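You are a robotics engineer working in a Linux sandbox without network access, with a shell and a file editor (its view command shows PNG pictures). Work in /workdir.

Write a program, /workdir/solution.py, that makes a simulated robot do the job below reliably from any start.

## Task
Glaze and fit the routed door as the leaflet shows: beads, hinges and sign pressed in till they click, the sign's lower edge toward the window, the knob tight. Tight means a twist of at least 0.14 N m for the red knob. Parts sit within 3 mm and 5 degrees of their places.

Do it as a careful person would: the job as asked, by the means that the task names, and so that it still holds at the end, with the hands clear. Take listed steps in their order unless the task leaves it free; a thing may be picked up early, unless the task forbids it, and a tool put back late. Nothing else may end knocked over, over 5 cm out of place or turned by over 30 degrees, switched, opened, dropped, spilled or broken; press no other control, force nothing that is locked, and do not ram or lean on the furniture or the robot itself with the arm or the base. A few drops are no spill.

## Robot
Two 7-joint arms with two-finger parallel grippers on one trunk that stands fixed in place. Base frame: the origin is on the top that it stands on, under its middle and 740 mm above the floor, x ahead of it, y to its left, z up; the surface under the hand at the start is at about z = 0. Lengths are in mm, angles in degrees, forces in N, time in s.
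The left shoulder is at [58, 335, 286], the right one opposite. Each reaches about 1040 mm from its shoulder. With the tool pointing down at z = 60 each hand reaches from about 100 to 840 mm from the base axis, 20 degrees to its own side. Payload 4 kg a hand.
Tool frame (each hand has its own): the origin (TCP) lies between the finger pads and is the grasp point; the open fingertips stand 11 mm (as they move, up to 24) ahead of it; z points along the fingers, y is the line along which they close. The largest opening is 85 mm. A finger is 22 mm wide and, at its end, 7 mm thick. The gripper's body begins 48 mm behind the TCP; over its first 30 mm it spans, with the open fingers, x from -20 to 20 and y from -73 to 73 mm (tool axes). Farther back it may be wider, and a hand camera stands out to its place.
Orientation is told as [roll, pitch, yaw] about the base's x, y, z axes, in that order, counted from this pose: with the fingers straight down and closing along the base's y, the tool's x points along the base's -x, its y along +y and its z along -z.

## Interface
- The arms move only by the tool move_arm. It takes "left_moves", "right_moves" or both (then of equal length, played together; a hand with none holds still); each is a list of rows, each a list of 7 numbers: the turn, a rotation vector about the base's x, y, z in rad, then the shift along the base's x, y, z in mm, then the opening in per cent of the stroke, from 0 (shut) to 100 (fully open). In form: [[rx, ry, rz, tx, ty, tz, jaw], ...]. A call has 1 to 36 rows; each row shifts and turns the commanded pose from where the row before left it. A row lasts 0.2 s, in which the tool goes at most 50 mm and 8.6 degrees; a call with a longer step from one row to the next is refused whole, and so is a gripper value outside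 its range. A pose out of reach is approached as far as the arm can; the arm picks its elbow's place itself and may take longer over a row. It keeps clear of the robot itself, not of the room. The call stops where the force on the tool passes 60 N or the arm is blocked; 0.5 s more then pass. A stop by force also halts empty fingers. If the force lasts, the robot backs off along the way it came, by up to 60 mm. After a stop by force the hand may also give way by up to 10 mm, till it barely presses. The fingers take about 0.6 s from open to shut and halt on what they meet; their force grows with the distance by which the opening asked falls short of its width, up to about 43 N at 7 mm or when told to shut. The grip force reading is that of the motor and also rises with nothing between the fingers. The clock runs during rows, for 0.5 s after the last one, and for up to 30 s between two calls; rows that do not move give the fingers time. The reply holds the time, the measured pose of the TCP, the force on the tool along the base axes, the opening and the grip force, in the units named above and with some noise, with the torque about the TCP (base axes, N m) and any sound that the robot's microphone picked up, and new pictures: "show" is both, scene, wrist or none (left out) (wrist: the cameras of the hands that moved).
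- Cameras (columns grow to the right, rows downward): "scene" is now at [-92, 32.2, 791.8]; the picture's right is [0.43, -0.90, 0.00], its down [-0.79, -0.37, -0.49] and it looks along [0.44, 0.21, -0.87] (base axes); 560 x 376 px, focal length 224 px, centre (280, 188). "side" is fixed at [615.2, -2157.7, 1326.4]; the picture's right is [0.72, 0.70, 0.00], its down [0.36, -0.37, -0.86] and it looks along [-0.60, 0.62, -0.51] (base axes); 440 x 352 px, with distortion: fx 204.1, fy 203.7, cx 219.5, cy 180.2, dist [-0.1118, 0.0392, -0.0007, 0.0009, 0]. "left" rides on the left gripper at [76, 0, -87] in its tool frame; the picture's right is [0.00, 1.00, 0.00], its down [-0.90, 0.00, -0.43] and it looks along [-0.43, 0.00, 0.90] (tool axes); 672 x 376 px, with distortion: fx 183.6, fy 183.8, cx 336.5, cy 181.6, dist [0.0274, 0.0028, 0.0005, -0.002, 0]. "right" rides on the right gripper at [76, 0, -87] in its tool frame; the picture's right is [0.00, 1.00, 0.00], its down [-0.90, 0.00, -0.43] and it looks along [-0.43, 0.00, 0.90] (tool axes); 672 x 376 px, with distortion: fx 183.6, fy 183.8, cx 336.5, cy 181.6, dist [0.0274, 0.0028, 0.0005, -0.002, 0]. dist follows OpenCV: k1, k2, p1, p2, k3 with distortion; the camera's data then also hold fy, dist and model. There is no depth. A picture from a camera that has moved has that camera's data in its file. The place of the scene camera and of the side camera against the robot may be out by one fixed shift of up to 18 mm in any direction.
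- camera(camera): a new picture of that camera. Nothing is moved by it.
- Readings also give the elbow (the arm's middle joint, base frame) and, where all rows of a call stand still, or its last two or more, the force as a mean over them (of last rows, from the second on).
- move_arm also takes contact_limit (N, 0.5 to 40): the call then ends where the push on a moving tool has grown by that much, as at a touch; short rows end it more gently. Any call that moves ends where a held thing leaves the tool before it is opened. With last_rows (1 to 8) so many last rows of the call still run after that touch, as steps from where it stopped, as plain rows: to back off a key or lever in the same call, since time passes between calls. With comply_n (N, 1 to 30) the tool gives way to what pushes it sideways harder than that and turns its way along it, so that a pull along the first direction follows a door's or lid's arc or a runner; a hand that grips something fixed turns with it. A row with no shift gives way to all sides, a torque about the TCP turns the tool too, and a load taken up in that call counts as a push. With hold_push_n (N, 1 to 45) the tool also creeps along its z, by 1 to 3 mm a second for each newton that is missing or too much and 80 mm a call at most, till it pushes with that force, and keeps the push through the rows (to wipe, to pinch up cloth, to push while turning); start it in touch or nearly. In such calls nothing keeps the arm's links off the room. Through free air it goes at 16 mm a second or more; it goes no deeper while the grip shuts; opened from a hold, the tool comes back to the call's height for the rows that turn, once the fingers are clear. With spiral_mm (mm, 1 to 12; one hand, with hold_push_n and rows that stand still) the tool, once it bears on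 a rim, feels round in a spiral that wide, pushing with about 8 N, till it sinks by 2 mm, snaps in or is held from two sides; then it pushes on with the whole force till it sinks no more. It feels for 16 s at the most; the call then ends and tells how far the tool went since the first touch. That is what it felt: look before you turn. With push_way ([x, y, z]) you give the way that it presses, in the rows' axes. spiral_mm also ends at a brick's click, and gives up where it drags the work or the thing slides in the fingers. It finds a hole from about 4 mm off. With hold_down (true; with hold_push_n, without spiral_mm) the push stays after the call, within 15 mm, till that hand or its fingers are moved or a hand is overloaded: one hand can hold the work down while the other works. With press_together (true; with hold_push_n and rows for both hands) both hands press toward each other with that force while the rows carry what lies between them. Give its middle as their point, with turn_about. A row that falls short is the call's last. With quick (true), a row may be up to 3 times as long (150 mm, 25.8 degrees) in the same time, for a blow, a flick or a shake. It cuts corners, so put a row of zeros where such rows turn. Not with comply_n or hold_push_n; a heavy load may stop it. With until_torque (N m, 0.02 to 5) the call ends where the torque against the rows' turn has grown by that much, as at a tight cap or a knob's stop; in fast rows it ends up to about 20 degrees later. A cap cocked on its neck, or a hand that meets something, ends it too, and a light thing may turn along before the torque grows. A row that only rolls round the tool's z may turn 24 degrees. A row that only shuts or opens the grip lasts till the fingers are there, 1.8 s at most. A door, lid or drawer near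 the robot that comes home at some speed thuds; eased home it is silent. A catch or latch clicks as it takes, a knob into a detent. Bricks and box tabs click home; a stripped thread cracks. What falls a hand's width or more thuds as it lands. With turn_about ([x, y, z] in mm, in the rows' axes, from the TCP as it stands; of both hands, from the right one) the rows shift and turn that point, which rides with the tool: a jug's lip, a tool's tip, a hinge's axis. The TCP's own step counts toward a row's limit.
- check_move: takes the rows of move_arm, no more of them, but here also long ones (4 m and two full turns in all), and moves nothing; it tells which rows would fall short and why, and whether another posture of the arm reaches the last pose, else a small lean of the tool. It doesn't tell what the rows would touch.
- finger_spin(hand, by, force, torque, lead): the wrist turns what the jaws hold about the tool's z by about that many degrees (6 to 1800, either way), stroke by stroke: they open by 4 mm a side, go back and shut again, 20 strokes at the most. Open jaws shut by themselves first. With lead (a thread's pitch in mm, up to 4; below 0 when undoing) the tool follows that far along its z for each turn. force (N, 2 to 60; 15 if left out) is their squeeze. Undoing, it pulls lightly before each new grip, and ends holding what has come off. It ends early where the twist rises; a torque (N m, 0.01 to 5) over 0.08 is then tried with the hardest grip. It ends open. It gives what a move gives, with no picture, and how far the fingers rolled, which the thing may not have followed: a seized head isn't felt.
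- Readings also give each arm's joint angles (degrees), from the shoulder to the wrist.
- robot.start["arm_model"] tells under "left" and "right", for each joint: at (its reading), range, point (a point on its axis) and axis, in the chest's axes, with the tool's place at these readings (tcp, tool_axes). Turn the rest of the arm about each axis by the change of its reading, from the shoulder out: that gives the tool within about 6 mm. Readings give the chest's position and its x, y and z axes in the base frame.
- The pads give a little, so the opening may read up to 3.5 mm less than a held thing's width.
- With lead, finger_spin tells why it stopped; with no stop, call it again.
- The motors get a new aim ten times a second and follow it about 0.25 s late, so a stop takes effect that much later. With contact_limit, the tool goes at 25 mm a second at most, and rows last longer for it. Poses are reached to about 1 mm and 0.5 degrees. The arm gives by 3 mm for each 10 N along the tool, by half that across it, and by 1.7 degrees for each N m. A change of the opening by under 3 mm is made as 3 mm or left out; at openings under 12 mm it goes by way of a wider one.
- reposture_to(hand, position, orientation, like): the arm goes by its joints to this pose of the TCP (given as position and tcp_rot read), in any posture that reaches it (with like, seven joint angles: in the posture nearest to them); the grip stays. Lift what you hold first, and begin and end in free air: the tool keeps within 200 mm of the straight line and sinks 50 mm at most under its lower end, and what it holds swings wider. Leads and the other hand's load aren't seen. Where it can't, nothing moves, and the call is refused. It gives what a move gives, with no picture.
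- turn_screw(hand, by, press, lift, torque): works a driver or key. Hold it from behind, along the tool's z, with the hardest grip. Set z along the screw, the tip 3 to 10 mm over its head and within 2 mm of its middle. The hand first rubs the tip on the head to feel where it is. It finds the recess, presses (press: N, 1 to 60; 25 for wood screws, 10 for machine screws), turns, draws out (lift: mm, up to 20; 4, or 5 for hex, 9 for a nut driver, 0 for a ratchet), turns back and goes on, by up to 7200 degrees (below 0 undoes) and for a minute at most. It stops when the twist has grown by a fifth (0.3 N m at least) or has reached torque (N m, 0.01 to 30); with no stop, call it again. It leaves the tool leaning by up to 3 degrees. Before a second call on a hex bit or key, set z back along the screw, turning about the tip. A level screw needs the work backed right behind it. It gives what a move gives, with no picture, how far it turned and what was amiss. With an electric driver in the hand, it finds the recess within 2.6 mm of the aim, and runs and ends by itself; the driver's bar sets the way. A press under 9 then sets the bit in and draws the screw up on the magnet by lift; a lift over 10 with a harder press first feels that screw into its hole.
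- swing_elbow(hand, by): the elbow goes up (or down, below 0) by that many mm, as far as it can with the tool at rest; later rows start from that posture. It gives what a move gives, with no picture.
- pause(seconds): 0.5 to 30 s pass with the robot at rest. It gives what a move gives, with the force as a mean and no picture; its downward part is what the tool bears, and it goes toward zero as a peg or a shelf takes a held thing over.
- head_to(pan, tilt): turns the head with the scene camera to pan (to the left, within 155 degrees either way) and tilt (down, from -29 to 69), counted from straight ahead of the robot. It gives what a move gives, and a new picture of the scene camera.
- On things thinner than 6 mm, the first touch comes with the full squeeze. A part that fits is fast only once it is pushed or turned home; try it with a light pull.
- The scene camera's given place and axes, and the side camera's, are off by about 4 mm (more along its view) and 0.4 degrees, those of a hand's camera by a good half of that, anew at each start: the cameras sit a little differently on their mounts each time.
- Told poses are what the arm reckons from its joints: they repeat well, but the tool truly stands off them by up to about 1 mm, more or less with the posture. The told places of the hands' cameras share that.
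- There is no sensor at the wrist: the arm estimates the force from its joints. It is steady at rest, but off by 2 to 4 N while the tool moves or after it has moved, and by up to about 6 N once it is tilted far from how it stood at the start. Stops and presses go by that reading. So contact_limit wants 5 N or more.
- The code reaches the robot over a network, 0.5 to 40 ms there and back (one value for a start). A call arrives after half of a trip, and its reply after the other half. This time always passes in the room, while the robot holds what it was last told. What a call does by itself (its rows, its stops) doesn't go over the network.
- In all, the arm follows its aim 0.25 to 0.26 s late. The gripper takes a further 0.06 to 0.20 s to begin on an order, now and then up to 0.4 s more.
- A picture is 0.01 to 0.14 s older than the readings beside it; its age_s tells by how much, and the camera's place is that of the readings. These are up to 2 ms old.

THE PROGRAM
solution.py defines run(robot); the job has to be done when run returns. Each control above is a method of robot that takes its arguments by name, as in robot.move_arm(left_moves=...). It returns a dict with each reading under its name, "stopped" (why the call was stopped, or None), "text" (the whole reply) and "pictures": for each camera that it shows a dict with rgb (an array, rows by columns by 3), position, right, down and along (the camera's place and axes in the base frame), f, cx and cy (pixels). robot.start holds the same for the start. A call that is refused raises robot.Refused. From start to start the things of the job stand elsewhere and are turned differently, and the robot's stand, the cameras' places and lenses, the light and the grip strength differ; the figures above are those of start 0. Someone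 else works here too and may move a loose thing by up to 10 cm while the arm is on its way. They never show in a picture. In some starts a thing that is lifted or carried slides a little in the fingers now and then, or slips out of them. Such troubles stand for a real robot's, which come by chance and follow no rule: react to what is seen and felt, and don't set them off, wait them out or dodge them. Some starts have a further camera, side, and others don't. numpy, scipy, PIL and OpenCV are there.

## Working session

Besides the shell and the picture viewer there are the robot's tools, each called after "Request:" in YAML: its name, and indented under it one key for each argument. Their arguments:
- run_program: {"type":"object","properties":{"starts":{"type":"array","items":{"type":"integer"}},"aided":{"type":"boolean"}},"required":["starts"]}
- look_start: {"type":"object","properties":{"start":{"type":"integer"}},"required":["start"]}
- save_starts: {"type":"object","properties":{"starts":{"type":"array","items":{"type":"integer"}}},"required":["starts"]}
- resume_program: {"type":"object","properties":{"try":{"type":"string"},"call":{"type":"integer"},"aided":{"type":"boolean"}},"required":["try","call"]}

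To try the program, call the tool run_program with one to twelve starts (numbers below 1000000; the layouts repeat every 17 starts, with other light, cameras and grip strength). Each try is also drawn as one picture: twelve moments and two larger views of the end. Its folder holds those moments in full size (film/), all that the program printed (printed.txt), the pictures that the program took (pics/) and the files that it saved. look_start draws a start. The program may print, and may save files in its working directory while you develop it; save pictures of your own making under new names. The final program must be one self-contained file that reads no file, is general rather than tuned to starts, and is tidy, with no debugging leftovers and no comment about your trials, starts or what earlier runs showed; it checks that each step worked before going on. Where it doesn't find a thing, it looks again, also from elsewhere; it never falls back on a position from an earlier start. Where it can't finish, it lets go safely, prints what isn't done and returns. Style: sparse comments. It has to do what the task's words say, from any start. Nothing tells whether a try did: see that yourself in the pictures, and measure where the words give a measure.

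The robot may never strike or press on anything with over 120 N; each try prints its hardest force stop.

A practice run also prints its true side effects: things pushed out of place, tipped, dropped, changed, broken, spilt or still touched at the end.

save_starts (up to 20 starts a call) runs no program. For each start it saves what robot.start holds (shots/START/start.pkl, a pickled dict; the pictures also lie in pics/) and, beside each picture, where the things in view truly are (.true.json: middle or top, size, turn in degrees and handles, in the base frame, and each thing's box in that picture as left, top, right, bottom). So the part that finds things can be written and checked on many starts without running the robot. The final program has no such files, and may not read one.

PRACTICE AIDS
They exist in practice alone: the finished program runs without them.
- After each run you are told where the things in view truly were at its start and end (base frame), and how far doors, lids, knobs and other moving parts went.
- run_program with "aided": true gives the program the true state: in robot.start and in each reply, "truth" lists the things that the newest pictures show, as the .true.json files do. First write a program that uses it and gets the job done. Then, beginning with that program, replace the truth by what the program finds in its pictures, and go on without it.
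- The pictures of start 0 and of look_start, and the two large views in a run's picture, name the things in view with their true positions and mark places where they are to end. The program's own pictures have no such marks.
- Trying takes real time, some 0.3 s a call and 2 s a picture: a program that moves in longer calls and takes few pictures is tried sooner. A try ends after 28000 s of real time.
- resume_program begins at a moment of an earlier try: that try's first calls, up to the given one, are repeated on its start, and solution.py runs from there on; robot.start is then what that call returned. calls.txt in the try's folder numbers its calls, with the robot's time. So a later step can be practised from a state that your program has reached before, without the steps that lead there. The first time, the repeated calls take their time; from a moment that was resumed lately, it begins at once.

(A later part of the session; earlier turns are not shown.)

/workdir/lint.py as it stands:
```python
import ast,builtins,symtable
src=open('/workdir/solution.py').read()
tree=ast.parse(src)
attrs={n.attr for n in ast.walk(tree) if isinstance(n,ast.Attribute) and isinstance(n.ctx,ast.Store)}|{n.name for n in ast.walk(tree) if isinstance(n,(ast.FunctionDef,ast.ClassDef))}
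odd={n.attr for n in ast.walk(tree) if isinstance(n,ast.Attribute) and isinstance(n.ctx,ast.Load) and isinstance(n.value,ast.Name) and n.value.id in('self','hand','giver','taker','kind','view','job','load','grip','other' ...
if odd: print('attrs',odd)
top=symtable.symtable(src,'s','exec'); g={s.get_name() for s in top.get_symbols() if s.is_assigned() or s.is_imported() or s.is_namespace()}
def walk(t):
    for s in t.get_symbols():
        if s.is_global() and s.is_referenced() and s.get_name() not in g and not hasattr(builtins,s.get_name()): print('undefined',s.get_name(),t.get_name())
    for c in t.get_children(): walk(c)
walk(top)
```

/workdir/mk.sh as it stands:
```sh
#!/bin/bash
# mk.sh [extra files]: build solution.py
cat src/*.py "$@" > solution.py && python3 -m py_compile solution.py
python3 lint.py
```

```bash
cd /workdir; cat src/a_geom.py src/b_models.py
```

```text
"""Glaze and fit the cabinet door: pane, long beads, short beads, sign, hinges, knob."""
import collections
import contextlib
import functools
import heapq
import itertools

import cv2
import numpy as np
from scipy.spatial import ConvexHull
from scipy.spatial.transform import Rotation


# ---------------------------------------------------------------- poses and solids (mm, degrees)

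def shift(x=0.0, y=0.0, z=0.0):
    T = np.eye(4)
    T[:3, 3] = x, y, z
    return T


def spin(rotvec):
    T = np.eye(4)
    T[:3, :3] = cv2.Rodrigues(np.asarray(rotvec, float))[0]
    return T


def turn(axis, degrees):
    return spin(np.radians(degrees) * np.eye(3)['xyz'.index(axis)])


def inv(T):
    return np.linalg.inv(T)


def apply(T, points):
    return np.asarray(points, float) @ T[:3, :3].T + T[:3, 3]


def placed(T, position):
    T = T.copy()
    T[:3, 3] = position
    return T


def rotvec(T):
    return Rotation.from_matrix(T[:3, :3]).as_rotvec()


def apart(A, B):
    """Distance and angle between two poses."""
    return np.linalg.norm(A[:3, 3] - B[:3, 3]), np.degrees(np.linalg.norm(rotvec(inv(A) @ B)))


def heading(v):
    return np.degrees(np.arctan2(v[1], v[0]))


def unit(v):
    return v / np.maximum(np.linalg.norm(v, axis=-1, keepdims=True), 1e-9)


def angle(a, b):
    return np.degrees(np.arccos(np.clip(np.dot(a, b), -1, 1)))


def leaning(up):
    """The smallest turn that takes z to this direction."""
    up = unit(np.asarray(up, float))
    axis = np.cross((0, 0, 1), up) if up[2] > -0.9999 else np.array([1.0, 0, 0])
    return spin(unit(axis) * np.arccos(np.clip(up[2], -1, 1)))


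def ranked(options, extra):
    """Options, each led by its cost, cheapest first; the extra cost is worked out only where it may matter."""
    heap = [(option[0], i, False) for i, option in enumerate(options)]
    heapq.heapify(heap)
    while heap and heap[0][0] < np.inf:
        cost, i, whole = heapq.heappop(heap)
        if whole:
            yield cost, *options[i][1:]
        else:
            heapq.heappush(heap, (cost + extra(*options[i][1:]), i, True))


def least(options):
    return next(options, (np.inf,))[0]


def box(xs, ys, zs):
    return np.array(list(itertools.product(xs, ys, zs)), float)


def lathe(*rings, sides=12):
    a = np.arange(sides) * 2 * np.pi / sides
    return np.vstack([np.c_[r * np.cos(a), r * np.sin(a), np.full(sides, z)] for r, z in rings])


class Shape:
    """A union of convex solids, with sample points along its edges."""

    def __init__(self, solids, step=3.0):
        self.solids, self.planes, samples = solids, [], []
        for corners in solids:
            hull = ConvexHull(corners)
            self.planes.append(np.unique(hull.equations.round(5), axis=0))
            for i, (tri, others) in enumerate(zip(hull.simplices, hull.neighbors)):
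                for k, j in enumerate(others):
                    n1, n2 = hull.equations[i, :3], hull.equations[j, :3]
                    if j > i and n1 @ n2 < 0.9999:
                        a, b = corners[np.delete(tri, k)]
                        n = max(1, round(np.linalg.norm(b - a) / step))
                        samples += [(a + (b - a) * (m + 0.5) / n, unit(b - a), n1, n2) for m in range(n)]
        self.points, self.dirs, self.normals1, self.normals2 = np.array(samples).transpose(1, 0, 2)
        self.corners = np.vstack(solids)
        self.cloud = np.vstack([self.corners, self.points])

    def distance(self, points):
        return np.min([(points @ p[:, :3].T + p[:, 3]).max(-1) for p in self.planes], axis=0)

    def hit(self, eye, points):
        """Where each ray from the eye first meets the shape, as a fraction of the way to its point."""
        first = np.full(len(points), np.inf)
        for p in self.planes:
            slope = (points - eye) @ p[:, :3].T
            t = -(p[:, :3] @ eye + p[:, 3]) / np.where(np.abs(slope) < 1e-9, 1e-9, slope)
            enter, leave = np.where(slope < 0, t, 0).max(1), np.where(slope >= 0, t, np.inf).min(1)
            first = np.where(enter < leave, np.minimum(first, enter), first)
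        return first

    def gap(self, other, T):
        """The distance to another shape that stands at T in this one's frame."""
        return min(self.distance(apply(T, other.cloud)).min(), other.distance(apply(inv(T), self.cloud)).min())

    def creases(self, eye):
        """Samples on sharp edges whose two faces are both in sight: points, directions, a way across."""
        ray = unit(eye - self.points)
        k = np.flatnonzero((np.minimum((ray * self.normals1).sum(1), (ray * self.normals2).sum(1)) > 0.1)
                           & ((self.normals1 * self.normals2).sum(1) < 0.3))
        k = k[self.hit(eye, self.points[k]) > 0.997]
        return self.points[k], self.dirs[k], self.normals1[k] - self.normals2[k]

    def outline(self, eye):
        """Edge samples on the silhouette: points, directions, outward normals, how squarely their face is seen."""
        ray = unit(eye - self.points)
        c1, c2 = (ray * self.normals1).sum(1), (ray * self.normals2).sum(1)
        k = np.flatnonzero((c1 > 0) != (c2 > 0))
        out = unit(np.cross(ray[k], self.dirs[k]))
        out *= np.sign((out * (self.normals1[k] + self.normals2[k])).sum(1))[:, None]
        free = np.isinf(self.hit(eye, self.points[k] + 0.4 * out))
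        k = k[free]
        return self.points[k], self.dirs[k], out[free], np.maximum(c1, c2)[k]


# ---------------------------------------------------------------- the robot

DOWN = np.diag([-1.0, 1.0, -1.0, 1.0])
UPPER_ARM, FOREARM, WRIST = 421.0, 314.0, 310.0
STROKE = 85.0
PAD = 11.0
CAMERA = (76.0, 0.0, -87.0)
MAST = [box((-100, 40), (-55, 60), (0, 100)),
        np.vstack([box((-78, -22), (-28, 28), (100,)), box((-188, -132), (-28, 28), (800,))])]


def tip_reach(opening):
    return np.interp(opening, (0, 20, 38, 59, 72, 85), (24.2, 24.2, 22.8, 19.3, 15.8, 11.0))


@functools.lru_cache(None)
def gripper(opening):
    """Fingertips, fingers, links, palm, wrist and what stands out from it, in the tool frame."""
    tip, y = tip_reach(opening), opening / 2
    finger = [box((-PAD, PAD), (y, y + 7), (tip - 7, tip)),
              box((-PAD, PAD), (y, y + 13), (tip - 43, tip - 7)),
              np.vstack([box((-14, 14), (y, y + 33), (tip - 44,)), box((-19, 19), (5, 65 + y / 5), (-78, -98))])]
    return Shape([s * (1, side, 1) for s in finger for side in (1, -1)] + [
        box((-20, 20), (-42, 42), (-100, -57)),
        lathe((42, -100), (48, -WRIST - 45), sides=6),
        box((40, 100), (-15, 15), (-125, -82)),
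        box((-56, -30), (-16, 16), (-125, -80)),
        box((40, 86), (-46, 46), (-182, -155))], step=25)


@functools.lru_cache(None)
def fingers(opening):
    return Shape(gripper(opening).solids[:7], step=8)


# ---------------------------------------------------------------- the door
# Its frame: origin on the bench under its middle, x toward the hinges, y toward the sign.

FACE = 24.0
GLASS_TOP = 16.0
REBATE = (58.0, 95.0)
POCKET = (50.8, 13.8)
POCKET_Y = 123.0
HOLES = [(79.0, y, FACE) for y in (-99.0, -71.0, 71.0, 99.0)]
STUD_X = -79.0
PITCH = 1.0
WORK_AREA = ((-420, 400), (-540, 640))

DOOR = Shape([box((-100, 100), (-150, 150), (0, GLASS_TOP)), box((STUD_X - 3, STUD_X + 3), (-3, 3), (FACE, 36))]
             + [box((s * 58, s * 100), (-150, 150), (0, FACE)) for s in (1, -1)]
             + [box((-100, 100), (s * 95, s * 150), (0, FACE)) for s in (1, -1)]
             + [box((s * 75, s * 114), (t * 125, t * 164), (0, 20)) for s in (1, -1) for t in (1, -1)], step=100)
LEAFLET = Shape([np.vstack([box((0, 193), (-210, 210), (0,)), box((134,), (-210, 210), (265,))])], step=15)


# ---------------------------------------------------------------- the parts

Grip = collections.namedtuple('Grip', 'tool width cost fits offset')


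def pinches(seat, width, pitches, offsets=(0,), fits=False):
    """Grips across the y of a frame, with the fingertips no deeper than its origin."""
    return [Grip(seat @ shift(offset, 0, PAD * abs(np.sin(np.radians(pitch)))) @ turn('y', pitch) @ turn('z', flip)
                 @ shift(z=tip_reach(width)) @ DOWN, width, (pitch / 10) ** 2 + fits * abs(offset) / 8, fits, offset)
            for pitch in pitches for offset in offsets for flip in (0, 180)]


def clasps(middle, width, pitches, depth, fits=False):
    """Grips across y from all round a point, with the fingertips past it."""
    return [Grip(shift(*middle) @ turn('y', pitch) @ turn('z', flip) @ shift(z=tip_reach(width) - depth) @ DOWN,
                 width, 8 - depth + fits * (pitch / 8) ** 2, fits, 0) for pitch in pitches for flip in (0, 180)]


def bar(length, width):
    """A chart pattern for a strip with nothing of its colour round it."""
    x, y = length / 2, width / 2
    return [(-x, x, -y, y, 1), (-x, x, y + 6, y + 14, -0.2), (-x, x, -y - 14, -y - 6, -0.2),
            (x + 8, x + 24, -y, y, -0.3), (-x - 24, -x - 8, -y, y, -0.3)]


class Kind:
    """A sort of part: its look, the ways it can lie (the right way up first), and how it can be held."""

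    def __init__(self, name, colour, solids, pattern, yaws, spins, rests, twins, grips, unseen=(), rim=FACE,
                 proud=1.5, snaps=True):
        self.name, self.colour, self.pattern, self.yaws, self.spins = name, colour, pattern, yaws, spins
        self.rests, self.twins, self.grips = rests, twins, grips
        self.rim = rim          # the highest level that it has to clear on its way in
        self.proud = proud      # how high it stands in its place before it is driven home
        self.snaps = snaps
        self.shape = Shape(solids, step=2.5)
        self.body = Shape(solids + list(unseen), step=12)
        self.middle = self.shape.cloud.mean(0)
        top = 100 * (1 - self.shape.hit(np.array([0, 0, 100.0]), np.zeros((1, 3)))[0])
        self.touches = pinches(shift(z=top), 0, LEANS)

    def foot(self, T):
        return apply(T, self.body.corners)[:, 2].min()

    def resting(self, T, level):
        return shift(z=level - self.foot(T)) @ T

    def tilt(self, T, rest):
        """How far it lies from a rest."""
        return min(angle((T @ twin)[2, :3], rest[2, :3]) for twin in self.twins)

    def lies_at(self, T, place):
        x, y, z = (inv(place) @ T)[:3, 3]
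        twist = min(apart(T @ twin, place)[1] for twin in (FLIPS if self in BEADS else self.twins))
        if self in BEADS:
            x /= 4      # its ends are hard to see there
        return np.hypot(x, y) < 3 and z < self.proud + 2 and twist < (18 if self is KNOB else 4)


LEVEL = np.eye(4)
LEANS = (0, -6, 6, -12, 12, -18, 18)
STEEP = LEANS + (-26, 26, -35, 35)
HALF_TURN = range(0, 180, 6)
FULL_TURN = range(0, 360, 30)
FLIPS = [LEVEL] + [turn(axis, 180) for axis in 'zxy']
ROLLS = [turn('x', roll) for roll in (0, 90, -90, 180)]


def bead(name, length, offsets, rim):
    return Kind(name, 'brown', [box((-length / 2, length / 2), (-5.5, 5.5), (-8.5, 8.5))], bar(length, 11), HALF_TURN,
                (0,), ROLLS, FLIPS[:2],
                pinches(shift(z=2), 11, LEANS, (0, -16, 16) + offsets, fits=True)
                + [g for roll in ROLLS[1:3] for g in pinches(roll @ shift(z=-3.5), 17, STEEP, offsets)]
                + pinches(ROLLS[3] @ shift(z=2), 11, LEANS), rim=rim, proud=2.0)


PANE = Kind('pane', 'green', [box((-33, 33), (-11, 11), (3, 15)), box((-11, 11), (-33, 33), (3, 15))],
            [(-33, 33, -11, 11, 0.5), (-11, 11, -33, 33, 0.5)]
            + [(x - 8, x + 8, y - 8, y + 8, -0.25) for x in (-27, 27) for y in (-27, 27)], range(0, 90, 10), (0,),
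            [LEVEL], FLIPS[:2],
            [g for yaw in (0, 90) for g in pinches(shift(z=4.5) @ turn('z', yaw), 66, LEANS + (-24, 24), fits=True)],
            unseen=[box((-57, 57), (-94, 94), (0, 3))], proud=0.0, snaps=False)
GLASS = Shape(PANE.body.solids[2:], step=4)
LONG_BEAD = bead('long bead', 189, (-36, 36, -56, 56), FACE)
SHORT_BEAD = bead('short bead', 92, (-34, 34), 33.0)
BEADS = (LONG_BEAD, SHORT_BEAD)
GRAIN = (-6, -6, 1, 5, 4, 8)     # how much lighter a bead's side is 1 to 6 mm above its middle than below
SIGN = Kind('sign', 'green', [box((-49.8, 49.8), (-12.8, 12.8), (-5.8, 5.8))], bar(100, 20), HALF_TURN, (0,),
            ROLLS, [LEVEL],
            pinches(shift(z=-0.5), 26, LEANS, (0, -16, 16, -34, 34), fits=True)
            + [g for roll in ROLLS[1:3] for g in pinches(roll @ shift(z=3), 12, STEEP, (0, -36, 36))]
            + pinches(ROLLS[3] @ shift(z=-3.5), 26, STEEP, (0, -36, 36)))
LETTERS = np.array([[c == '#' for c in row] for row in (
    '..########...##..##########...########..##########........####.....###.##########...',
    '..###........##..###....###...###..........###...........######....###.####....###..',
    '..########...##..#########.....#######.....###..........########...###.####....###..',
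    '..###........##..###...###..........###....###.........##########..###.####...####..',
    '..###........##..###....###...########.....###.........###....###..###..#########...')], float)
HINGE = Kind('hinge', 'brass',
             [box((-10.9, 23.5), (-23.8, 23.8), (0, 3)), box((-6.8, 6.8), (-19.8, 19.8), (3, 10.4)),
              apply(shift(23.5, 0, 5.2) @ turn('x', 90), lathe((4.2, -23.8), (4.2, 23.8), sides=8)),
              box((23.8, 26), (-23.8, 23.8), (5.2, 23.6))],
             [(-16, 16, -16, 16, 1.3), (-44, 44, -44, 44, -0.6)], (0,), FULL_TURN,
             [turn('y', pitch) for pitch in (24.8, -50, 95, 204)], [LEVEL],
             pinches(shift(z=4), 40, (0, -6, 6, -12, 12, -16, 16), fits=True)
             + [g for depth in (3, 8) for g in clasps((9, 0, 5), 48, range(0, 360, 12), depth)],
             unseen=[lathe((3.6, 0), (3.6, -8), (1.5, -10.5), sides=6) + (0, y, 0) for y in (-14, 14)], proud=9.0)
KNOB = Kind('knob', 'red', [lathe((8.6, 0), (8.6, 16)), lathe((9, 15), (16.1, 17.2), (16.1, 27.2), (12.2, 30.3), (1, 31))],
            [(-10, 10, -10, 10, 1.2), (-32, 32, -32, 32, -0.6)], (0,), FULL_TURN,
            [LEVEL, turn('y', 66), turn('y', 175)], [turn('z', yaw) for yaw in range(0, 360, 30)],
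            clasps((0, 0, 22.2), 32, (0, -10, 10, -20, 20), 8, fits=True)
            + clasps((0, 0, 22.2), 32, range(30, 181, 15), 6), rim=36.0, proud=6.4, snaps=False)

STEPS = [(PANE, [shift(z=13)]),
         (LONG_BEAD, [shift(s * 52.2, 0, 24.5) @ turn('z', s * 90) for s in (1, -1)]),
         (SHORT_BEAD, [shift(0, s * 89.2, 24.5) @ turn('z', 90 + s * 90) for s in (1, -1)]),
         (SIGN, [shift(0, POCKET_Y, 26.8)]),
         (HINGE, [shift(77.7, y, FACE) for y in (85, -85)]),
         (KNOB, [shift(STUD_X, 0, FACE)])]
```

```bash
cd /workdir; cat src/c_vision.py; cat dev.py; cat t11.py
```

```text
# ---------------------------------------------------------------- seeing

def filled(mask):
    out = np.zeros(mask.shape, np.uint8)
    cv2.drawContours(out, cv2.findContours(mask.astype(np.uint8), cv2.RETR_EXTERNAL, cv2.CHAIN_APPROX_SIMPLE)[0],
                     -1, 1, -1)
    return out


def grown(mask, pixels):
    return cv2.dilate(mask.astype(np.uint8), np.ones((2 * pixels + 1,) * 2, np.uint8)) > 0


def matted(mask, rgb):
    """The mask with the blurred pixels round it that are more of its colour than of what lies beyond."""
    def mean(where):
        weight = np.dstack([where.astype(np.float32)] * 3)
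        return cv2.blur(rgb * weight, (9, 9)) / (cv2.blur(weight, (9, 9)) + 1e-6)

    rgb = rgb.astype(np.float32)
    inner, outer = mean(mask), mean(~grown(mask, 2))
    return (mask > 0) | grown(mask, 1) & (((rgb - 0.45 * inner - 0.55 * outer) * (inner - outer)).sum(2) > 0)


def hsv(rgb):
    h, s, v = cv2.split(cv2.cvtColor(cv2.GaussianBlur(rgb.astype(np.float32) / 255, (0, 0), 0.6), cv2.COLOR_RGB2HSV))
    return np.where(h > 300, h - 360, h), s, v


def white_balance(rgb):
    """Gains that bring the bench to a set grey."""
    _, s, v = hsv(rgb)
    bench = (s < 0.27) & (v > 0.2) & (v < 0.56)
    return np.array([100, 106, 107]) / np.median(rgb[bench], axis=0) if bench.mean() > 0.02 else np.ones(3)


def colour_masks(rgb):
    h, s, v = hsv(rgb)
    lit = v > 0.07
    masks = dict(
        green=filled((h > 100) & (h < 165) & (s > 0.27) & lit),
        red=filled((h > -15) & (h < 9) & (s > 0.3) & lit),
        brown=(h >= 8) & (h < 24) & (s > 0.36) & lit,
        brass=(h < 50) & (((h > 34.5) & (s > 0.54)) | ((h > 26) & (s > 0.8))) & lit,
        gleam=(v > 0.8) | ((h > 36) & (h < 75) & (s > 0.3) & (v > 0.5)),
        pale=(h > 38) & (h < 75) & (s > 0.2) & (s < 0.55) & (v > 0.55),
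        white=filled((s < 0.2) & (v > 0.62) & (rgb[..., 0] > 0.97 * rgb[..., 2])),
        wall=(h > 30) & (h < 75) & (s > 0.25) & (v < 0.62),
        thing=((s > 0.3) & (v > 0.13)) | (v > 0.8))
    for name in ('green', 'red', 'brown'):
        masks[name] = matted(masks[name], rgb)
    return {name: m.astype(np.uint8) for name, m in masks.items()}


def sample(image, uv, how=cv2.INTER_LINEAR):
    """Image values at an array of pixel positions; zero outside."""
    flat = np.clip(uv, -9, 9999).astype(np.float32).reshape(-1, 2)
    n = len(flat)
    flat = np.vstack([flat, np.zeros((-n % 256 + 256, 2), np.float32)]).reshape(-1, 256, 2)
    values = cv2.remap(image, flat, None, how)
    return values.reshape(-1, *image.shape[2:])[:n].reshape(*uv.shape[:-1], *image.shape[2:])


class View:
    """An undistorted picture of a hand's camera."""

    def __init__(self, hand, picture, tool, opening):
        self.hand, self.tool = hand, tool
        self.focal = np.array([picture['f'], picture.get('fy', picture['f'])])
        self.centre = np.array([picture['cx'], picture['cy']])
        K = np.vstack([np.c_[np.diag(self.focal), self.centre], (0, 0, 1)])
        size = picture['rgb'].shape[1::-1]
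        mx, my = cv2.initUndistortRectifyMap(K, np.array(picture.get('dist', np.zeros(5)), float), None, K, size,
                                             cv2.CV_32FC1)
        self.rgb = cv2.remap(picture['rgb'], mx, my, cv2.INTER_CUBIC)
        if hand.gains is None:
            hand.gains = white_balance(self.rgb[:size[1] // 2])
        self.masks = colour_masks(self.rgb * hand.gains)
        self.told = shift(*picture['position'])
        axes = np.array([picture['right'], picture['down'], picture['along']]).T
        self.told[:3, :3] = Rotation.from_matrix(axes).as_matrix()
        self.seen = (mx > 2) & (mx < size[0] - 3) & (my > 2) & (my < size[1] - 3)
        self.hide(fingers(round(opening)), tool, 3)

    @property
    def pose(self):
        return self.told @ self.hand.mount

    def pixels(self, points):
        c = apply(inv(self.pose), points)
        return np.where(c[..., 2:] > 5, c[..., :2] / np.maximum(c[..., 2:], 5) * self.focal + self.centre, -99)

    def drawn(self, shape, T):
        mask = np.zeros(self.seen.shape, np.uint8)
        T = inv(self.pose) @ T
        for corners in shape.solids:
            c = apply(T, corners)
            front, back = c[c[:, 2] >= 5][:, None], c[c[:, 2] < 5][None]
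            if len(front):
                cut = front + (back - front) * (front[..., 2:] - 5) / (front[..., 2:] - back[..., 2:])
                c = np.concatenate([front, cut], axis=1).reshape(-1, 3)
                uv = (c[:, :2] / c[:, 2:] * self.focal + self.centre) * 16
                cv2.fillConvexPoly(mask, cv2.convexHull(uv.round().astype(np.int32)), 1, cv2.LINE_8, 4)
        return mask > 0

    def hide(self, shape, T, pixels):
        self.seen &= ~grown(self.drawn(shape, T), pixels)

    def sees(self, uv):
        return sample(self.seen.view(np.uint8), uv, cv2.INTER_NEAREST) > 0

    def shows(self, colour, uv):
        return sample(self.masks[colour], uv, cv2.INTER_NEAREST) > 0

    def profiles(self, points, dirs, outward, reach):
        """Lines of pixels across model edges, from inside to outside, for those that are in sight."""
        uv = self.pixels(points)
        along = unit(self.pixels(points + 0.2 * dirs) - uv)
        across = along[:, ::-1] * (1, -1)
        across *= np.sign(((self.pixels(points + 0.2 * outward) - uv) * across).sum(1))[:, None]
        steps = np.arange(-reach - 3, reach + 3.01, 0.25)
        lines = uv[:, None] + across[:, None] * steps[:, None]
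        k = np.flatnonzero(self.sees(lines).all(1))
        strips = lines[k] + along[k, None] * np.array([-1, 0, 1])[:, None, None, None]
        return k, uv[k], across[k], steps, strips


def peak(strength, allowed):
    """Per row, the sub-sample index of the highest allowed local maximum, and its height."""
    a, b, c = strength[:, :-2], strength[:, 1:-1], strength[:, 2:]
    height = np.where((b >= a) & (b > c) & allowed[..., 1:-1], b, 0)
    i, j = np.arange(len(b)), height.argmax(1)
    return j + 1 + 0.5 * (a - c)[i, j] / np.minimum((a - 2 * b + c)[i, j], -1e-6), height[i, j]


def outline_edges(view, shape, colour, T, reach):
    """Where the silhouette of a shape of this colour lies in the picture."""
    points, dirs, outward, square = shape.outline(apply(inv(T), view.pose[:3, 3]))
    R = T[:3, :3].T
    k, uv, across, steps, strips = view.profiles(apply(T, points), dirs @ R, outward @ R, reach)
    inside = np.cumsum(view.shows(colour, strips).mean(0), axis=1)
    step = (2 * inside[:, 12:-12] - inside[:, :-24] - inside[:, 24:]) / 12
    best = (step - 0.15 * np.abs(steps[12:-12]) / reach).argmax(1)
    rough = steps[12:-12][best]
    rgb = sample(view.rgb.astype(np.float32), strips, cv2.INTER_CUBIC).mean(0)
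    index, height = peak(np.linalg.norm(rgb[:, 4:] - rgb[:, :-4], axis=2), np.abs(steps[2:-2] - rough[:, None]) < 1.3)
    sharp = height > 6
    offset = np.where(sharp, steps[2] + 0.25 * index, rough)
    weight = np.where(sharp, 1, 0.3) * np.clip(square[k] / 0.25, 0.2, 1)
    good = step[np.arange(len(k)), best] > 0.5
    return points[k][good], (uv + across * offset[:, None])[good], across[good], weight[good]


def contrast_edges(view, T, reach, points, dirs, outward):
    """The strongest change of colour near each of these edge samples."""
    R = T[:3, :3].T
    k, uv, across, steps, strips = view.profiles(apply(T, points), dirs @ R, outward @ R, reach)
    rgb = sample(view.rgb.astype(np.float32), strips, cv2.INTER_CUBIC).mean(0)
    index, height = peak(np.linalg.norm(rgb[:, 4:] - rgb[:, :-4], axis=2), np.abs(steps[2:-2]) <= reach)
    return points[k], uv + across * (steps[2] + 0.25 * index)[:, None], across, np.clip(height / 20, 0, 1) ** 2


def part_edges(kind, view, T, reach):
    found = outline_edges(view, kind.shape, kind.colour, T, reach)
    if reach > 2 or kind is KNOB:
        return found
    *inner, weight = contrast_edges(view, T, reach, *kind.shape.creases(apply(inv(T), view.pose[:3, 3])))
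    return tuple(map(np.concatenate, zip(found, (*inner, 0.3 * weight))))


def door_rim():
    rows = []
    for (hx, hy), y, side in (((100, 150), 0, 1), (REBATE, 0, -1), (POCKET, POCKET_Y, -1)):
        for s in (-1, 1):
            rows += [((s * hx, y + t, FACE), (0, 1, 0), (s * side, 0, 0)) for t in np.arange(4 - hy, hy - 3, 5)]
            rows += [((t, y + s * hy, FACE), (1, 0, 0), (0, s * side, 0)) for t in np.arange(4 - hx, hx - 3, 5)]
    return np.array(rows, float).transpose(1, 0, 2)


DOOR_RIM = door_rim()


def door_edges(view, T, reach):
    """Where the door's light face ends in the picture."""
    points, dirs, outward = DOOR_RIM
    R = T[:3, :3].T
    k, uv, across, steps, strips = view.profiles(apply(T, points), dirs @ R, outward @ R, reach)
    light = sample(view.rgb[..., :2].mean(2, dtype=np.float32), strips, cv2.INTER_CUBIC).mean(0)
    index, height = peak(light[:, :-4] - light[:, 4:], np.abs(steps[2:-2]) <= reach)
    good = (height > 10) & (light[:, :8].mean(1) > 100)
    offset = steps[2] + 0.25 * index
    return points[k][good], (uv + across * offset[:, None])[good], across[good], np.clip(height[good] / 30, 0, 1)


def pixel_slopes(view, T, points, uv, across):
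    """Edge errors in pixels, and their slopes for small motions of the model and of the camera."""
    M = inv(view.pose) @ T
    c = apply(M, points)
    flat = c[:, :2] / c[:, 2:]
    error = ((flat * view.focal + view.centre - uv) * across).sum(1)
    g = across * view.focal
    g = np.c_[g, -(g * flat).sum(1)] / c[:, 2:]
    own = g @ M[:3, :3]
    return error, np.c_[own, np.cross(points, own)], -np.c_[g, np.cross(c, g)]


def nudged(T, step):
    return T @ shift(*step[:3]) @ spin(step[3:])


def offset_of(T):
    return np.r_[T[:3, 3], rotvec(T)]


def firmness(mm, degrees, frame=np.eye(4)):
    """Weights that tie a pose to a guess, given its spread along and about the axes of a frame."""
    R = frame[:3, :3].T
    return np.diag(1 / np.r_[mm * np.ones(3), np.radians(degrees) * np.ones(3)]) @ np.kron(np.eye(2), R)


def fitted(edges, T, views, tie, reaches, calibrate=None):
    """Move a pose (and a hand's camera mount) until its edges lie on those in the views; also tells the misfit."""
    guess, errors = T, np.zeros(0)
    mount_tie = firmness(3.0, 0.3) if calibrate else firmness(1e-4, 1e-5)
    for reach in reaches:
        found = [edges(view, T, reach) for view in views]
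        for _ in range(3):
            errors, own, mount = map(np.concatenate, zip(*(pixel_slopes(v, T, *f[:3]) for v, f in zip(views, found))))
            weight = np.concatenate([f[3] for f in found]) / (1 + (errors / (0.3 * reach)) ** 2)
            weight = np.sqrt(weight) / 0.5
            A = np.vstack([np.c_[own, mount] * weight[:, None], np.c_[tie, 0 * tie], np.c_[0 * tie, mount_tie]])
            b = np.r_[errors * weight, tie @ offset_of(inv(guess) @ T),
                      mount_tie @ offset_of(calibrate.mount) if calibrate else np.zeros(6)]
            step = np.linalg.lstsq(A, -b, rcond=None)[0]
            T = nudged(T, step[:6])
            if calibrate:
                calibrate.mount = nudged(calibrate.mount, step[6:])
    return T, (np.median(np.abs(errors)) if len(errors) > 12 else np.inf)


def overlap(shape, colour, T, views, pixels=4):
    """How well the shape's silhouettes cover that colour around them, from 0 to 1."""
    both = either = 0
    for view in views:
        drawn = view.drawn(shape, T)
        shown = (view.masks[colour] > 0) & grown(drawn, pixels)
        both += np.count_nonzero(drawn & shown & view.seen)
        either += np.count_nonzero((drawn | shown) & view.seen)
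    return both / max(either, 30)


class Chart:
    """A level grid on which the views are laid together."""

    def __init__(self, frame, xs, ys, cell):
        self.frame, self.cell = frame, cell
        self.grid = np.stack(np.meshgrid(np.arange(*xs, cell), np.arange(*ys, cell), 0, indexing='ij'), -1)[:, :, 0]

    def evidence(self, views, colour, height):
        """The share of the views that show this colour at each cell, and how many see the cell."""
        points = apply(self.frame, self.grid + (0, 0, height))
        shown = count = 0
        for view in views:
            uv = view.pixels(points)
            seen = view.sees(uv) / np.linalg.norm(points - view.pose[:3, 3], axis=-1) ** 2
            shown, count = shown + seen * view.shows(colour, uv), count + seen
        return (shown / np.maximum(count, 1e-12)).astype(np.float32), count > 0

    def kernel(self, pattern, yaw):
        n = int(max(np.abs(p[:4]).max() for p in pattern) * 1.42 / self.cell) + 1
        u = np.arange(-n, n + 1) * self.cell
        c, s = np.cos(np.radians(yaw)), np.sin(np.radians(yaw))
        x, y = u[:, None] * c + u * s, u * c - u[:, None] * s
        patches = [((x >= x0) & (x <= x1) & (y >= y0) & (y <= y1), w) for x0, x1, y0, y1, w in pattern]
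        return sum(m * w / max(m.sum(), 1) for m, w in patches).astype(np.float32)

    def matches(self, views, colour, heights, pattern, yaws, least, spacing):
        """Scores and poses where a pattern of weighted rectangles fits the colour, best first."""
        options, scores = list(itertools.product(heights, yaws)), []
        for height in heights:
            evidence = self.evidence(views, colour, height)[0]
            scores += [cv2.filter2D(evidence, -1, self.kernel(pattern, yaw), borderType=cv2.BORDER_CONSTANT)
                       for yaw in yaws]
        best, which = np.max(scores, axis=0), np.argmax(scores, axis=0)
        found = []
        while best.max() > least and len(found) < 6:
            at = np.unravel_index(best.argmax(), best.shape)
            height, yaw = options[which[at]]
            found.append((best[at], self.frame @ shift(*self.grid[at][:2], height) @ turn('z', yaw)))
            best[np.linalg.norm(self.grid - self.grid[at], axis=-1) < spacing] = -1
        return found


def refitted(kind, T, views, tie, reaches=(5, 3, 2, 1.5)):
    return fitted(functools.partial(part_edges, kind), T, views, tie, reaches)[0]


def likeness(kind, T, views):
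    return overlap(kind.shape, kind.colour, T, views)


def glass_contrast(T, views):
    weights = [contrast_edges(view, T, 2, *GLASS.outline(apply(inv(T), view.pose[:3, 3]))[:3])[3] for view in views]
    return np.concatenate(weights + [[0]]).mean()


def legibility(T, views):
    """How well the sign's letters show on its face at this pose; zero if that face isn't seen."""
    rows, columns = np.indices(LETTERS.shape)
    points = apply(T, np.stack([columns - 41.5, 4.0 - 2 * rows, np.full(rows.shape, 5.8)], -1))
    scores = []
    for view in views:
        uv = view.pixels(points)
        seen = view.sees(uv)
        if seen.sum() > 100 and unit(view.pose[:3, 3] - T[:3, 3]) @ T[:3, 2] > 0.25:
            light = sample(view.rgb[..., 0].astype(np.float32), uv)[seen]
            scores.append(np.corrcoef(light, LETTERS[seen])[0, 1] - 0.25 if light.std() > 4 else -0.25)
    return np.mean(scores) if scores else 0.0


def grain(T, views):
    """Above zero if a bead's grain shows that its top is on top at this pose."""
    score = 0.0
    for view in views:
        facing = unit(apply(inv(T), view.pose[:3, 3]))[1]
        upper = box(range(-40, 41, 4), (5.5 * np.sign(facing),), range(1, 7))
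        uv = view.pixels(apply(T, [upper, upper * (1, 1, -1)]))
        light = np.log(sample(view.rgb[..., 0].astype(np.float32), uv).clip(1)) * view.sees(uv).all(0)
        score += facing ** 2 * (light[0] - light[1]).reshape(-1, 6).mean(0) @ GRAIN
    return score


def settled(kind, T, views):
    """The part refitted as lying squarely on the bench or the door, if it nearly does."""
    for level, rest in itertools.product((0.0, FACE), kind.rests):
        if abs(kind.foot(T) - level) < 3.5 and kind.tilt(T, rest) < 7:
            up = min((twin[:3, :3] @ rest[2, :3] for twin in kind.twins), key=lambda up: angle(up, T[2, :3]))
            flat = kind.resting(placed(inv(leaning(T[:3, :3] @ up)) @ T, T[:3, 3]), level)
            flat = refitted(kind, flat, views, firmness((3, 3, 0.01), (0.01, 0.01, 3), inv(flat)), (3, 2, 1.5))
            if likeness(kind, flat, views) > likeness(kind, T, views) - 0.025:
                return flat
    return T


def recognised(kind, views, near):
    """The pose of a part of this kind that lies near a point, or None."""
    chart = Chart(shift(*near[:2]), (-170, 170), (-170, 170), 2.5)
    spots = chart.matches(views, kind.colour, (6, 14, 22, 32, 42), kind.pattern, kind.yaws, 0.45, 22)
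    for _, spot in sorted(spots, key=lambda s: np.linalg.norm(s[1][:2, 3] - near[:2]) / 300 - s[0])[:3]:
        guesses = [spot @ turn('z', yaw) @ rest @ shift(*-kind.middle) for rest in kind.rests for yaw in kind.spins]
        for count, reaches in ((6, (7, 4)), (1, (4, 3, 2, 1.5))):
            guesses = [refitted(kind, T, views, firmness(8, 10), reaches) for T in guesses]
            guesses = sorted(guesses, key=lambda T: -likeness(kind, T, views))[:count]
        T = settled(kind, guesses[0], views)
        if likeness(kind, T, views) > 0.78:
            if kind is PANE:
                return max(T, T @ turn('z', 90), key=lambda T: glass_contrast(T, views))
            if kind is SIGN:
                return max((T @ flip for flip in FLIPS), key=lambda T: legibility(T, views))
            if kind in BEADS:
                return max(T, T @ ROLLS[3], key=lambda T: grain(T, views) + 0.6 * T[2, 2])
            return T
    return None




import pickle as _pk, time as _tm
_count = [0]; _now = [0.0]
def _picture(self):
    reply = self.call(self.still(1), show='wrist')
    _count[0] += 1
    _pk.dump(dict(pic=reply['pictures'][self.side], side=self.side, tool=self.pose, opening=self.opening, truth=reply.get('truth'), mount=self.mount, gains=self.gains,
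                  load=self.load and (self.load.kind.name, self.load.pose), door=_job[0].room and _job[0].room.door), open(f'v{_count[0]:03d}.pkl', 'wb'))
    v = View(self, reply['pictures'][self.side], self.pose, self.opening); v.no = _count[0]
    return v
Hand.picture = _picture
np.set_printoptions(precision=2, suppress=True, linewidth=200)
_log = open('trace.txt', 'w'); _calls = [0]; _job = [None]
def trace(*a):
    print(f'[{_calls[0]} {_now[0]:.0f}s cpu{_tm.process_time():.0f} w{(_tm.time() - _t0) / 60:.0f}]', *[f'{x:.2f}' if isinstance(x, float) else x for x in a], file=_log, flush=True)
def offset_deg(T):
    return np.r_[T[:3, 3], np.degrees(rotvec(T))]
_note = Hand.note
_t0 = _tm.time(); _bad = [0]
def _note2(self, reply, rows=None):
    _now[0] = reply.get('time_s', 0); _calls[0] += 1
    for l in reply['text'].splitlines():
        if not l.startswith(('left_', 'right_', 'left joints', 'right joints', 'chest', 'head', 'time_s', 'stopped in row', 'stops so', 'fingers rolled', 'strokes', 'left hand out of', 'right hand out of', 'hardest press')): trace('   >>', l[:200])
    if _tm.time() - _t0 > 4500 or _bad[0] > 200: trace('GUARD'); raise SystemExit('dev guard')
    return _note(self, reply, rows)
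Hand.note = _note2
_cf = Hand.can_follow
def _cf2(self, poses):
    self.checked = 'refused'; ok = _cf(self, poses); _calls[0] += 1
    _bad[0] += not ok
    if _bad[0] > 200: trace('GUARD'); raise SystemExit('dev guard')
    if not ok: trace('   check', self.side, poses[-1][:3, 3], 'lean', lean(poses[-1]), self.checked[:300].replace('\n', ' | '))
    return ok
Hand.can_follow = _cf2
_init = Job.__init__
def _init2(self, robot):
    _job[0] = self; _init(self, robot); _calls[0] = 0
Job.__init__ = _init2
_cal = Job.calibrate
def _cal2(self, hand):
    _cal(self, hand); r = self.room
    trace('calibrated', hand.side, offset_deg(hand.mount), 'door', offset_deg(r.door), 'leaflets', [offset_deg(inv(r.door) @ T)[[0, 1, 5]] for T in r.leaflets], 'walls', [round(d - n @ r.door[:3, 3]) for n, d in r.walls])
Job.calibrate = _cal2
_fit = Job.fit
def _fit2(self, kind, target):
    n = len(self.room.parts); r = self.room
    _pk.dump(dict(start={k: v for k, v in _start[0].items() if k != 'pictures'}, time=_now[0], n=n, count=_count[0], door=r.door, leaflets=r.leaflets, walls=r.walls, tops=r.relief.tops, frame=r.chart.frame,
                  hands=[dict(mount=h.mount, gains=h.gains, jaw=h.jaw, parked=h.parked, aim=h.aim) for h in self.hands],
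                  views=[(v.no, np.packbits(v.seen)) for v in self.views]), open(f'state{n}.pkl', 'wb'))
    trace('STEP', n, kind.name)
    return _fit(self, kind, target)
Job.fit = _fit2
_start = [None]; _run = run
def run(robot):
    _start[0] = robot.start
    _run(robot); trace('END')
def restore(robot, folder, n):
    s = _pk.load(open(f'/workdir/runs/{folder}/state{n}.pkl', 'rb')); _start[0] = robot.start = {**s['start'], **robot.start}
    job = Job(robot); _count[0] = 500
    for h, d in zip(job.hands, s['hands']): h.__dict__.update(d)
    for no, seen in s['views']:
        r = _pk.load(open(f'/workdir/runs/{folder}/v{no:03d}.pkl', 'rb')); v = View(job.hands[r['side'] == 'right'], r['pic'], r['tool'], r['opening']); v.no = no
        v.seen = np.unpackbits(seen)[:v.seen.size].reshape(v.seen.shape) > 0; job.views.append(v)
    room = job.room = Room(s['frame'], job.views[:2], [h.shoulder for h in job.hands]); room.door, room.leaflets, room.walls = s['door'], s['leaflets'], s['walls']
    room.relief = Relief(room.chart, job.views[:2], job.views[:2], room.known()); room.relief.tops = s['tops']
    todo = [(kind, target) for kind, targets in STEPS for target in targets]; room.parts = todo[:n]
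    for v in job.views: job.mark(v)
    return job, todo[n:]
_travel = Job.travel
def _travel2(self, hand, goal):
    _travel(self, hand, goal)
    if abs(hand.joints[2]) > 60: trace('   joints', hand.side, hand.pose[:3, 3].round(), hand.joints.round())
Job.travel = _travel2
exec(open('off.py').read())
import cProfile, pstats
def trace(*a): print(*a)
st=pickle.load(open('shots/5/start.pkl','rb')); rb=types.SimpleNamespace(start=st)
job=Job(rb); d='runs/016_start5'
vs=loadv(d,[1,2]); door=loadv(d,[34])[0].rec['door']
job.room=Room(door,vs,[h.shoulder for h in job.hands]); job.views=vs
job.room.parts=[(PANE,STEPS[0][1][0])]
for kind,nos,pt,tg in ((LONG_BEAD,[34,35,36],(124,86,5),STEPS[1][1][1]),(SHORT_BEAD,[45,46,47],(308,13,5),STEPS[2][1][0]),(HINGE,[75,76,77],(497,590,5),STEPS[4][1][0])):
    views=[marked(v) for v in loadv(d,nos)]; part=recognised(kind,views,np.array(pt,float)); job.seating_costs={}
    t=time.time(); pr=cProfile.Profile(); pr.enable()
    for cost,hand,p,grip in itertools.islice(job.picks(kind,part,views,tg),2): print(kind.name,cost,hand.side,grip.offset,grip.fits,lean(p@grip.tool),time.time()-t)
    pr.disable()
    if kind is LONG_BEAD: pstats.Stats(pr).sort_stats('cumtime').print_stats(14)
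print([ (k.name, k.touches[0].tool[2,3]) for k,_ in STEPS])
```

```bash
cd /workdir; ./mk.sh dev.py; timeout 300 python3 t11.py 2>&1 | grep -v "^$" | head -40
```

```text
long bead 17.090360410456775 left -56 False 0.0016662953948259577 5.767834663391113
long bead 17.090360410456775 left 56 False 0.0016662953948259577 5.767879486083984
         6554764 function calls (6550652 primitive calls) in 5.768 seconds
   Ordered by: cumulative time
   List reduced from 199 to 14 due to restriction <14>
   ncalls  tottime  percall  cumtime  percall filename:lineno(function)
   803/45    0.005    0.000    5.671    0.126 <string>:74(ranked)
       36    0.001    0.000    5.544    0.154 <string>:1393(extra)
    92/36    0.000    0.000    5.543    0.154 <string>:86(least)
       72    0.000    0.000    5.543    0.077 <string>:1373(ways_on)
    92/36    0.000    0.000    5.543    0.154 {built-in method builtins.next}
       72    0.040    0.001    5.542    0.077 <string>:1337(handovers)
      144    0.067    0.000    3.704    0.026 <string>:1324(meetings)
    26733    0.162    0.000    3.595    0.000 <string>:926(strain)
    27437    0.023    0.000    2.107    0.000 <string>:922(winding)
    27437    0.089    0.000    2.001    0.000 <string>:718(yaw_of)
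    27437    0.109    0.000    1.612    0.000 <string>:67(leaning)
     1621    0.003    0.000    1.543    0.001 <string>:1347(extra)
     8282    0.383    0.000    1.508    0.000 <string>:118(distance)
     3472    0.006    0.000    1.459    0.000 <string>:131(gap)
short bead 16.32923523922901 right 34 False 0.00011926273577220397 6.17895245552063
short bead 16.32923523922901 right -34 False 0.00011926273577220397 6.17899489402771
hinge 2.1751000318825087 left 0 True 18.79983246715055 0.11907505989074707
hinge 2.397177913003638 left 0 True 24.799832466835188 0.1206660270690918
[('pane', np.float64(39.2)), ('long bead', np.float64(32.699999999999996)), ('short bead', np.float64(32.699999999999996)), ('sign', np.float64(29.999999999999993)), ('hinge', np.float64(34.60000000000001)), ('knob', np.float64(55.2))]
```

Request:
run_program:
  starts: [0,1,3,15]

```text
start 0: the program ran to its end; ended at 918 s after 516 calls; force stops 0; side effects: none; picture: runs/023_start0/film.png
truly, at the start (base frame, mm): window pane middle [211.0, 521.0, 16.0], turned -84.0 degrees; long glazing bead middle [381.0, -11.0, 9.0], turned -2.0 degrees; long glazing bead middle [380.0, -44.0, 9.0], turned -2.0 degrees; short glazing bead middle [439.0, -146.0, 6.0], turned -2.0 degrees; short glazing bead middle [146.0, 16.0, 6.0], turned -74.0 degrees; first aid sign middle [349.0, -98.0, 6.0], turned 102.0 degrees; knock-in hinge middle [170.0, 688.0, 13.0], turned 86.0 degrees; knock-in hinge middle [548.0, 580.0, 13.0], turned 109.0 degrees; red knob middle [201.0, -79.0, 16.0], turned -100.0 degrees; hinge block middle [390.0, 600.0, 8.0], turned -90.0 degrees; routed door frame middle [350.0, 210.0, 21.0], turned -90.0 degrees; pane rest middle [315.0,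 509.0, 7.0], turned 11.0 degrees; leaflet middle [615.0, 177.0, 133.0], turned -87.0 degrees; end board middle [360.0, -266.0, 46.0], turned -90.0 degrees; end board middle [360.0, -310.0, 46.0], turned -90.0 degrees
truly, at the end (base frame, mm): window pane middle [349.0, 209.0, 21.0], turned 90.0 degrees; long glazing bead middle [402.0, 210.0, 25.0], turned 90.0 degrees; long glazing bead middle [298.0, 211.0, 25.0], turned 89.0 degrees; short glazing bead middle [349.0, 121.0, 25.0], turned -90.0 degrees; short glazing bead middle [351.0, 299.0, 25.0], turned 90.0 degrees; first aid sign middle [351.0, 333.0, 27.0], turned -90.0 degrees; knock-in hinge middle [437.0, 295.0, 31.0], turned -90.0 degrees; knock-in hinge middle [436.0, 125.0, 31.0], turned -90.0 degrees; red knob middle [270.0, 211.0, 40.0], turned -153.0 degrees; guard rail middle [245.0, -680.0, 6.0], turned 0.0 degrees; guard rail middle [200.0, -585.0, 6.0], turned 0.0 degrees; plain side middle [360.0, -486.0, 41.0], turned 180.0 degrees; guard rail middle [200.0, -775.0, 6.0], turned 0.0 degrees; hinge block middle [390.0, 600.0, 8.0], turned -90.0 degrees; pane rest middle [315.0, 509.0, 7.0], turned 10.0 degrees; hinge side middle [360.0, -435.0, 47.0], turned 180.0 degrees

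start 1: the program ran to its end; ended at 788 s after 569 calls; force stops 0; side effects: none; picture: runs/023_start1/film.png
truly, at the start (base frame, mm): window pane middle [115.0, 583.0, 22.0], turned 6.0 degrees; long glazing bead middle [246.0, 120.0, 9.0], turned 2.0 degrees; long glazing bead middle [289.0, 61.0, 9.0], turned -2.0 degrees; short glazing bead middle [470.0, 0.0, 6.0], turned -171.0 degrees; short glazing bead middle [245.0, -38.0, 6.0], turned -59.0 degrees; knock-in hinge middle [298.0, 547.0, 13.0], turned -106.0 degrees; knock-in hinge middle [376.0, 580.0, 13.0], turned 125.0 degrees; red knob middle [375.0, -137.0, 16.0], turned 95.0 degrees; leaflet middle [529.0, -580.0, 133.0], turned -90.0 degrees; hinge side middle [260.0, -335.0, 47.0], turned 180.0 degrees; grooved shelf middle [260.0, -298.0, 42.0], turned -90.0 degrees; plain side middle [260.0, -386.0, 41.0], turned 180.0 degrees; grooved shelf middle [260.0, -254.0, 42.0], turned -90.0 degrees; end board middle [260.0, -210.0, 46.0], turned -90.0 degrees; board stand middle [260.0, -276.0, 15.0], turned -90.0 degrees; hinge block middle [290.0, 700.0, 8.0], turned -90.0 degrees
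truly, at the end (base frame, mm): window pane middle [250.0, 310.0, 21.0], turned -90.0 degrees; long glazing bead middle [303.0, 309.0, 25.0], turned -90.0 degrees; long glazing bead middle [198.0, 309.0, 25.0], turned -90.0 degrees; short glazing bead middle [250.0, 220.0, 25.0], turned 90.0 degrees; short glazing bead middle [251.0, 398.0, 25.0], turned -90.0 degrees; first aid sign middle [251.0, 432.0, 27.0], turned -90.0 degrees; knock-in hinge middle [337.0, 394.0, 31.0], turned -90.0 degrees; knock-in hinge middle [337.0, 224.0, 31.0], turned -90.0 degrees; red knob middle [375.0, -137.0, 16.0], turned 95.0 degrees; hinge block middle [290.0, 700.0, 8.0], turned -90.0 degrees; guard rail middle [145.0, -580.0, 6.0], turned 0.0 degrees; pane rest middle [138.0, 574.0, 7.0], turned 0.0 degrees; guard rail middle [100.0, -675.0, 6.0], turned 0.0 degrees; door rest middle [260.0, -845.0, 9.0], turned 0.0 degrees; leaflet middle [529.0, -580.0, 133.0], turned -90.0 degrees; guard rail middle [100.0, -485.0, 6.0], turned 0.0 degrees
Stopped: a finger met something beside the knob. Not done: knob.

start 3: the program ran to its end; ended at 1093 s after 645 calls; force stops 0; side effects: none; picture: runs/023_start3/film.png
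truly, at the start (base frame, mm): window pane middle [173.0, 585.0, 16.0], turned -66.0 degrees; long glazing bead middle [364.0, 99.0, 9.0], turned -6.0 degrees; long glazing bead middle [356.0, 1.0, 9.0], turned 10.0 degrees; short glazing bead middle [279.0, -77.0, 6.0], turned 121.0 degrees; short glazing bead middle [488.0, 8.0, 6.0], turned -2.0 degrees; first aid sign middle [208.0, 92.0, 6.0], turned -172.0 degrees; knock-in hinge middle [280.0, 751.0, 13.0], turned -143.0 degrees; knock-in hinge middle [565.0, 658.0, 13.0], turned 20.0 degrees; red knob middle [193.0, -42.0, 16.0], turned 118.0 degrees; end board middle [360.0, -166.0, 46.0], turned -90.0 degrees; end board middle [360.0, -210.0, 46.0], turned -90.0 degrees; leaflet middle [604.0, 321.0, 133.0], turned -90.0 degrees; grooved shelf middle [360.0, -254.0, 42.0], turned -90.0 degrees; routed door frame middle [350.0, 310.0, 21.0], turned -90.0 degrees; pane rest middle [294.0, 575.0, 7.0], turned 22.0 degrees; hinge block middle [390.0, 700.0, 8.0], turned -90.0 degrees
truly, at the end (base frame, mm): window pane middle [349.0, 308.0, 21.0], turned -90.0 degrees; long glazing bead middle [402.0, 309.0, 25.0], turned 90.0 degrees; long glazing bead middle [297.0, 309.0, 25.0], turned 90.0 degrees; short glazing bead middle [349.0, 220.0, 25.0], turned -90.0 degrees; short glazing bead middle [350.0, 398.0, 25.0], turned -90.0 degrees; first aid sign middle [350.0, 432.0, 27.0], turned -90.0 degrees; knock-in hinge middle [436.0, 224.0, 31.0], turned -90.0 degrees; knock-in hinge middle [436.0, 394.0, 31.0], turned -90.0 degrees; red knob middle [269.0, 309.0, 40.0], turned 119.0 degrees; guard rail middle [200.0, -675.0, 6.0], turned 0.0 degrees; guard rail middle [245.0, -580.0, 6.0], turned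 0.0 degrees; pane rest middle [294.0, 575.0, 7.0], turned 22.0 degrees; hinge block middle [390.0, 700.0, 8.0], turned -90.0 degrees; guard rail middle [200.0, -485.0, 6.0], turned 0.0 degrees; door rest middle [360.0, -845.0, 9.0], turned 0.0 degrees; plain side middle [360.0, -386.0, 41.0], turned 180.0 degrees

start 15: the program ran to its end; ended at 883 s after 689 calls; force stops 0; side effects: none; picture: runs/023_start15/film.png
truly, at the start (base frame, mm): window pane middle [712.0, 298.0, 16.0], turned 33.0 degrees; long glazing bead middle [146.0, 14.0, 9.0], turned -34.0 degrees; long glazing bead middle [165.0, 318.0, 6.0], turned 51.0 degrees; short glazing bead middle [306.0, -206.0, 6.0], turned 68.0 degrees; knock-in hinge middle [482.0, 585.0, 13.0], turned -15.0 degrees; knock-in hinge middle [671.0, 539.0, 13.0], turned 42.0 degrees; red knob middle [243.0, -151.0, 16.0], turned -19.0 degrees; leaflet middle [492.0, 9.0, 133.0], turned -135.0 degrees; routed door frame middle [325.0, 184.0, 21.0], turned -135.0 degrees; pane rest middle [516.0, 368.0, 7.0], turned -45.0 degrees; hinge block middle [643.0, 405.0, 8.0], turned -129.0 degrees
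truly, at the end (base frame, mm): window pane middle [326.0, 184.0, 21.0], turned 45.0 degrees; long glazing bead middle [289.0, 221.0, 25.0], turned -135.0 degrees; long glazing bead middle [363.0, 147.0, 25.0], turned -135.0 degrees; short glazing bead middle [389.0, 247.0, 25.0], turned -135.0 degrees; short glazing bead middle [306.0, -206.0, 6.0], turned 68.0 degrees; first aid sign middle [-20.0, 152.0, 6.0], turned -15.0 degrees; knock-in hinge middle [482.0, 585.0, 13.0], turned -15.0 degrees; knock-in hinge middle [671.0, 539.0, 13.0], turned 42.0 degrees; red knob middle [243.0, -151.0, 16.0], turned -19.0 degrees; leaflet middle [490.0, 7.0, 133.0], turned -135.0 degrees; end board middle [-4.0, -160.0, 46.0], turned -135.0 degrees; routed door frame middle [326.0, 184.0, 21.0], turned -135.0 degrees; end board middle [-35.0, -191.0, 46.0], turned -135.0 degrees; grooved shelf middle [-66.0, -222.0, 42.0], turned -135.0 degrees; board stand middle [-82.0, -238.0, 15.0], turned -135.0 degrees; grooved shelf middle [-98.0, -253.0, 42.0], turned -135.0 degrees
Stopped: the short bead could not be reached. Not done: short bead, sign, hinge, hinge, knob.
```

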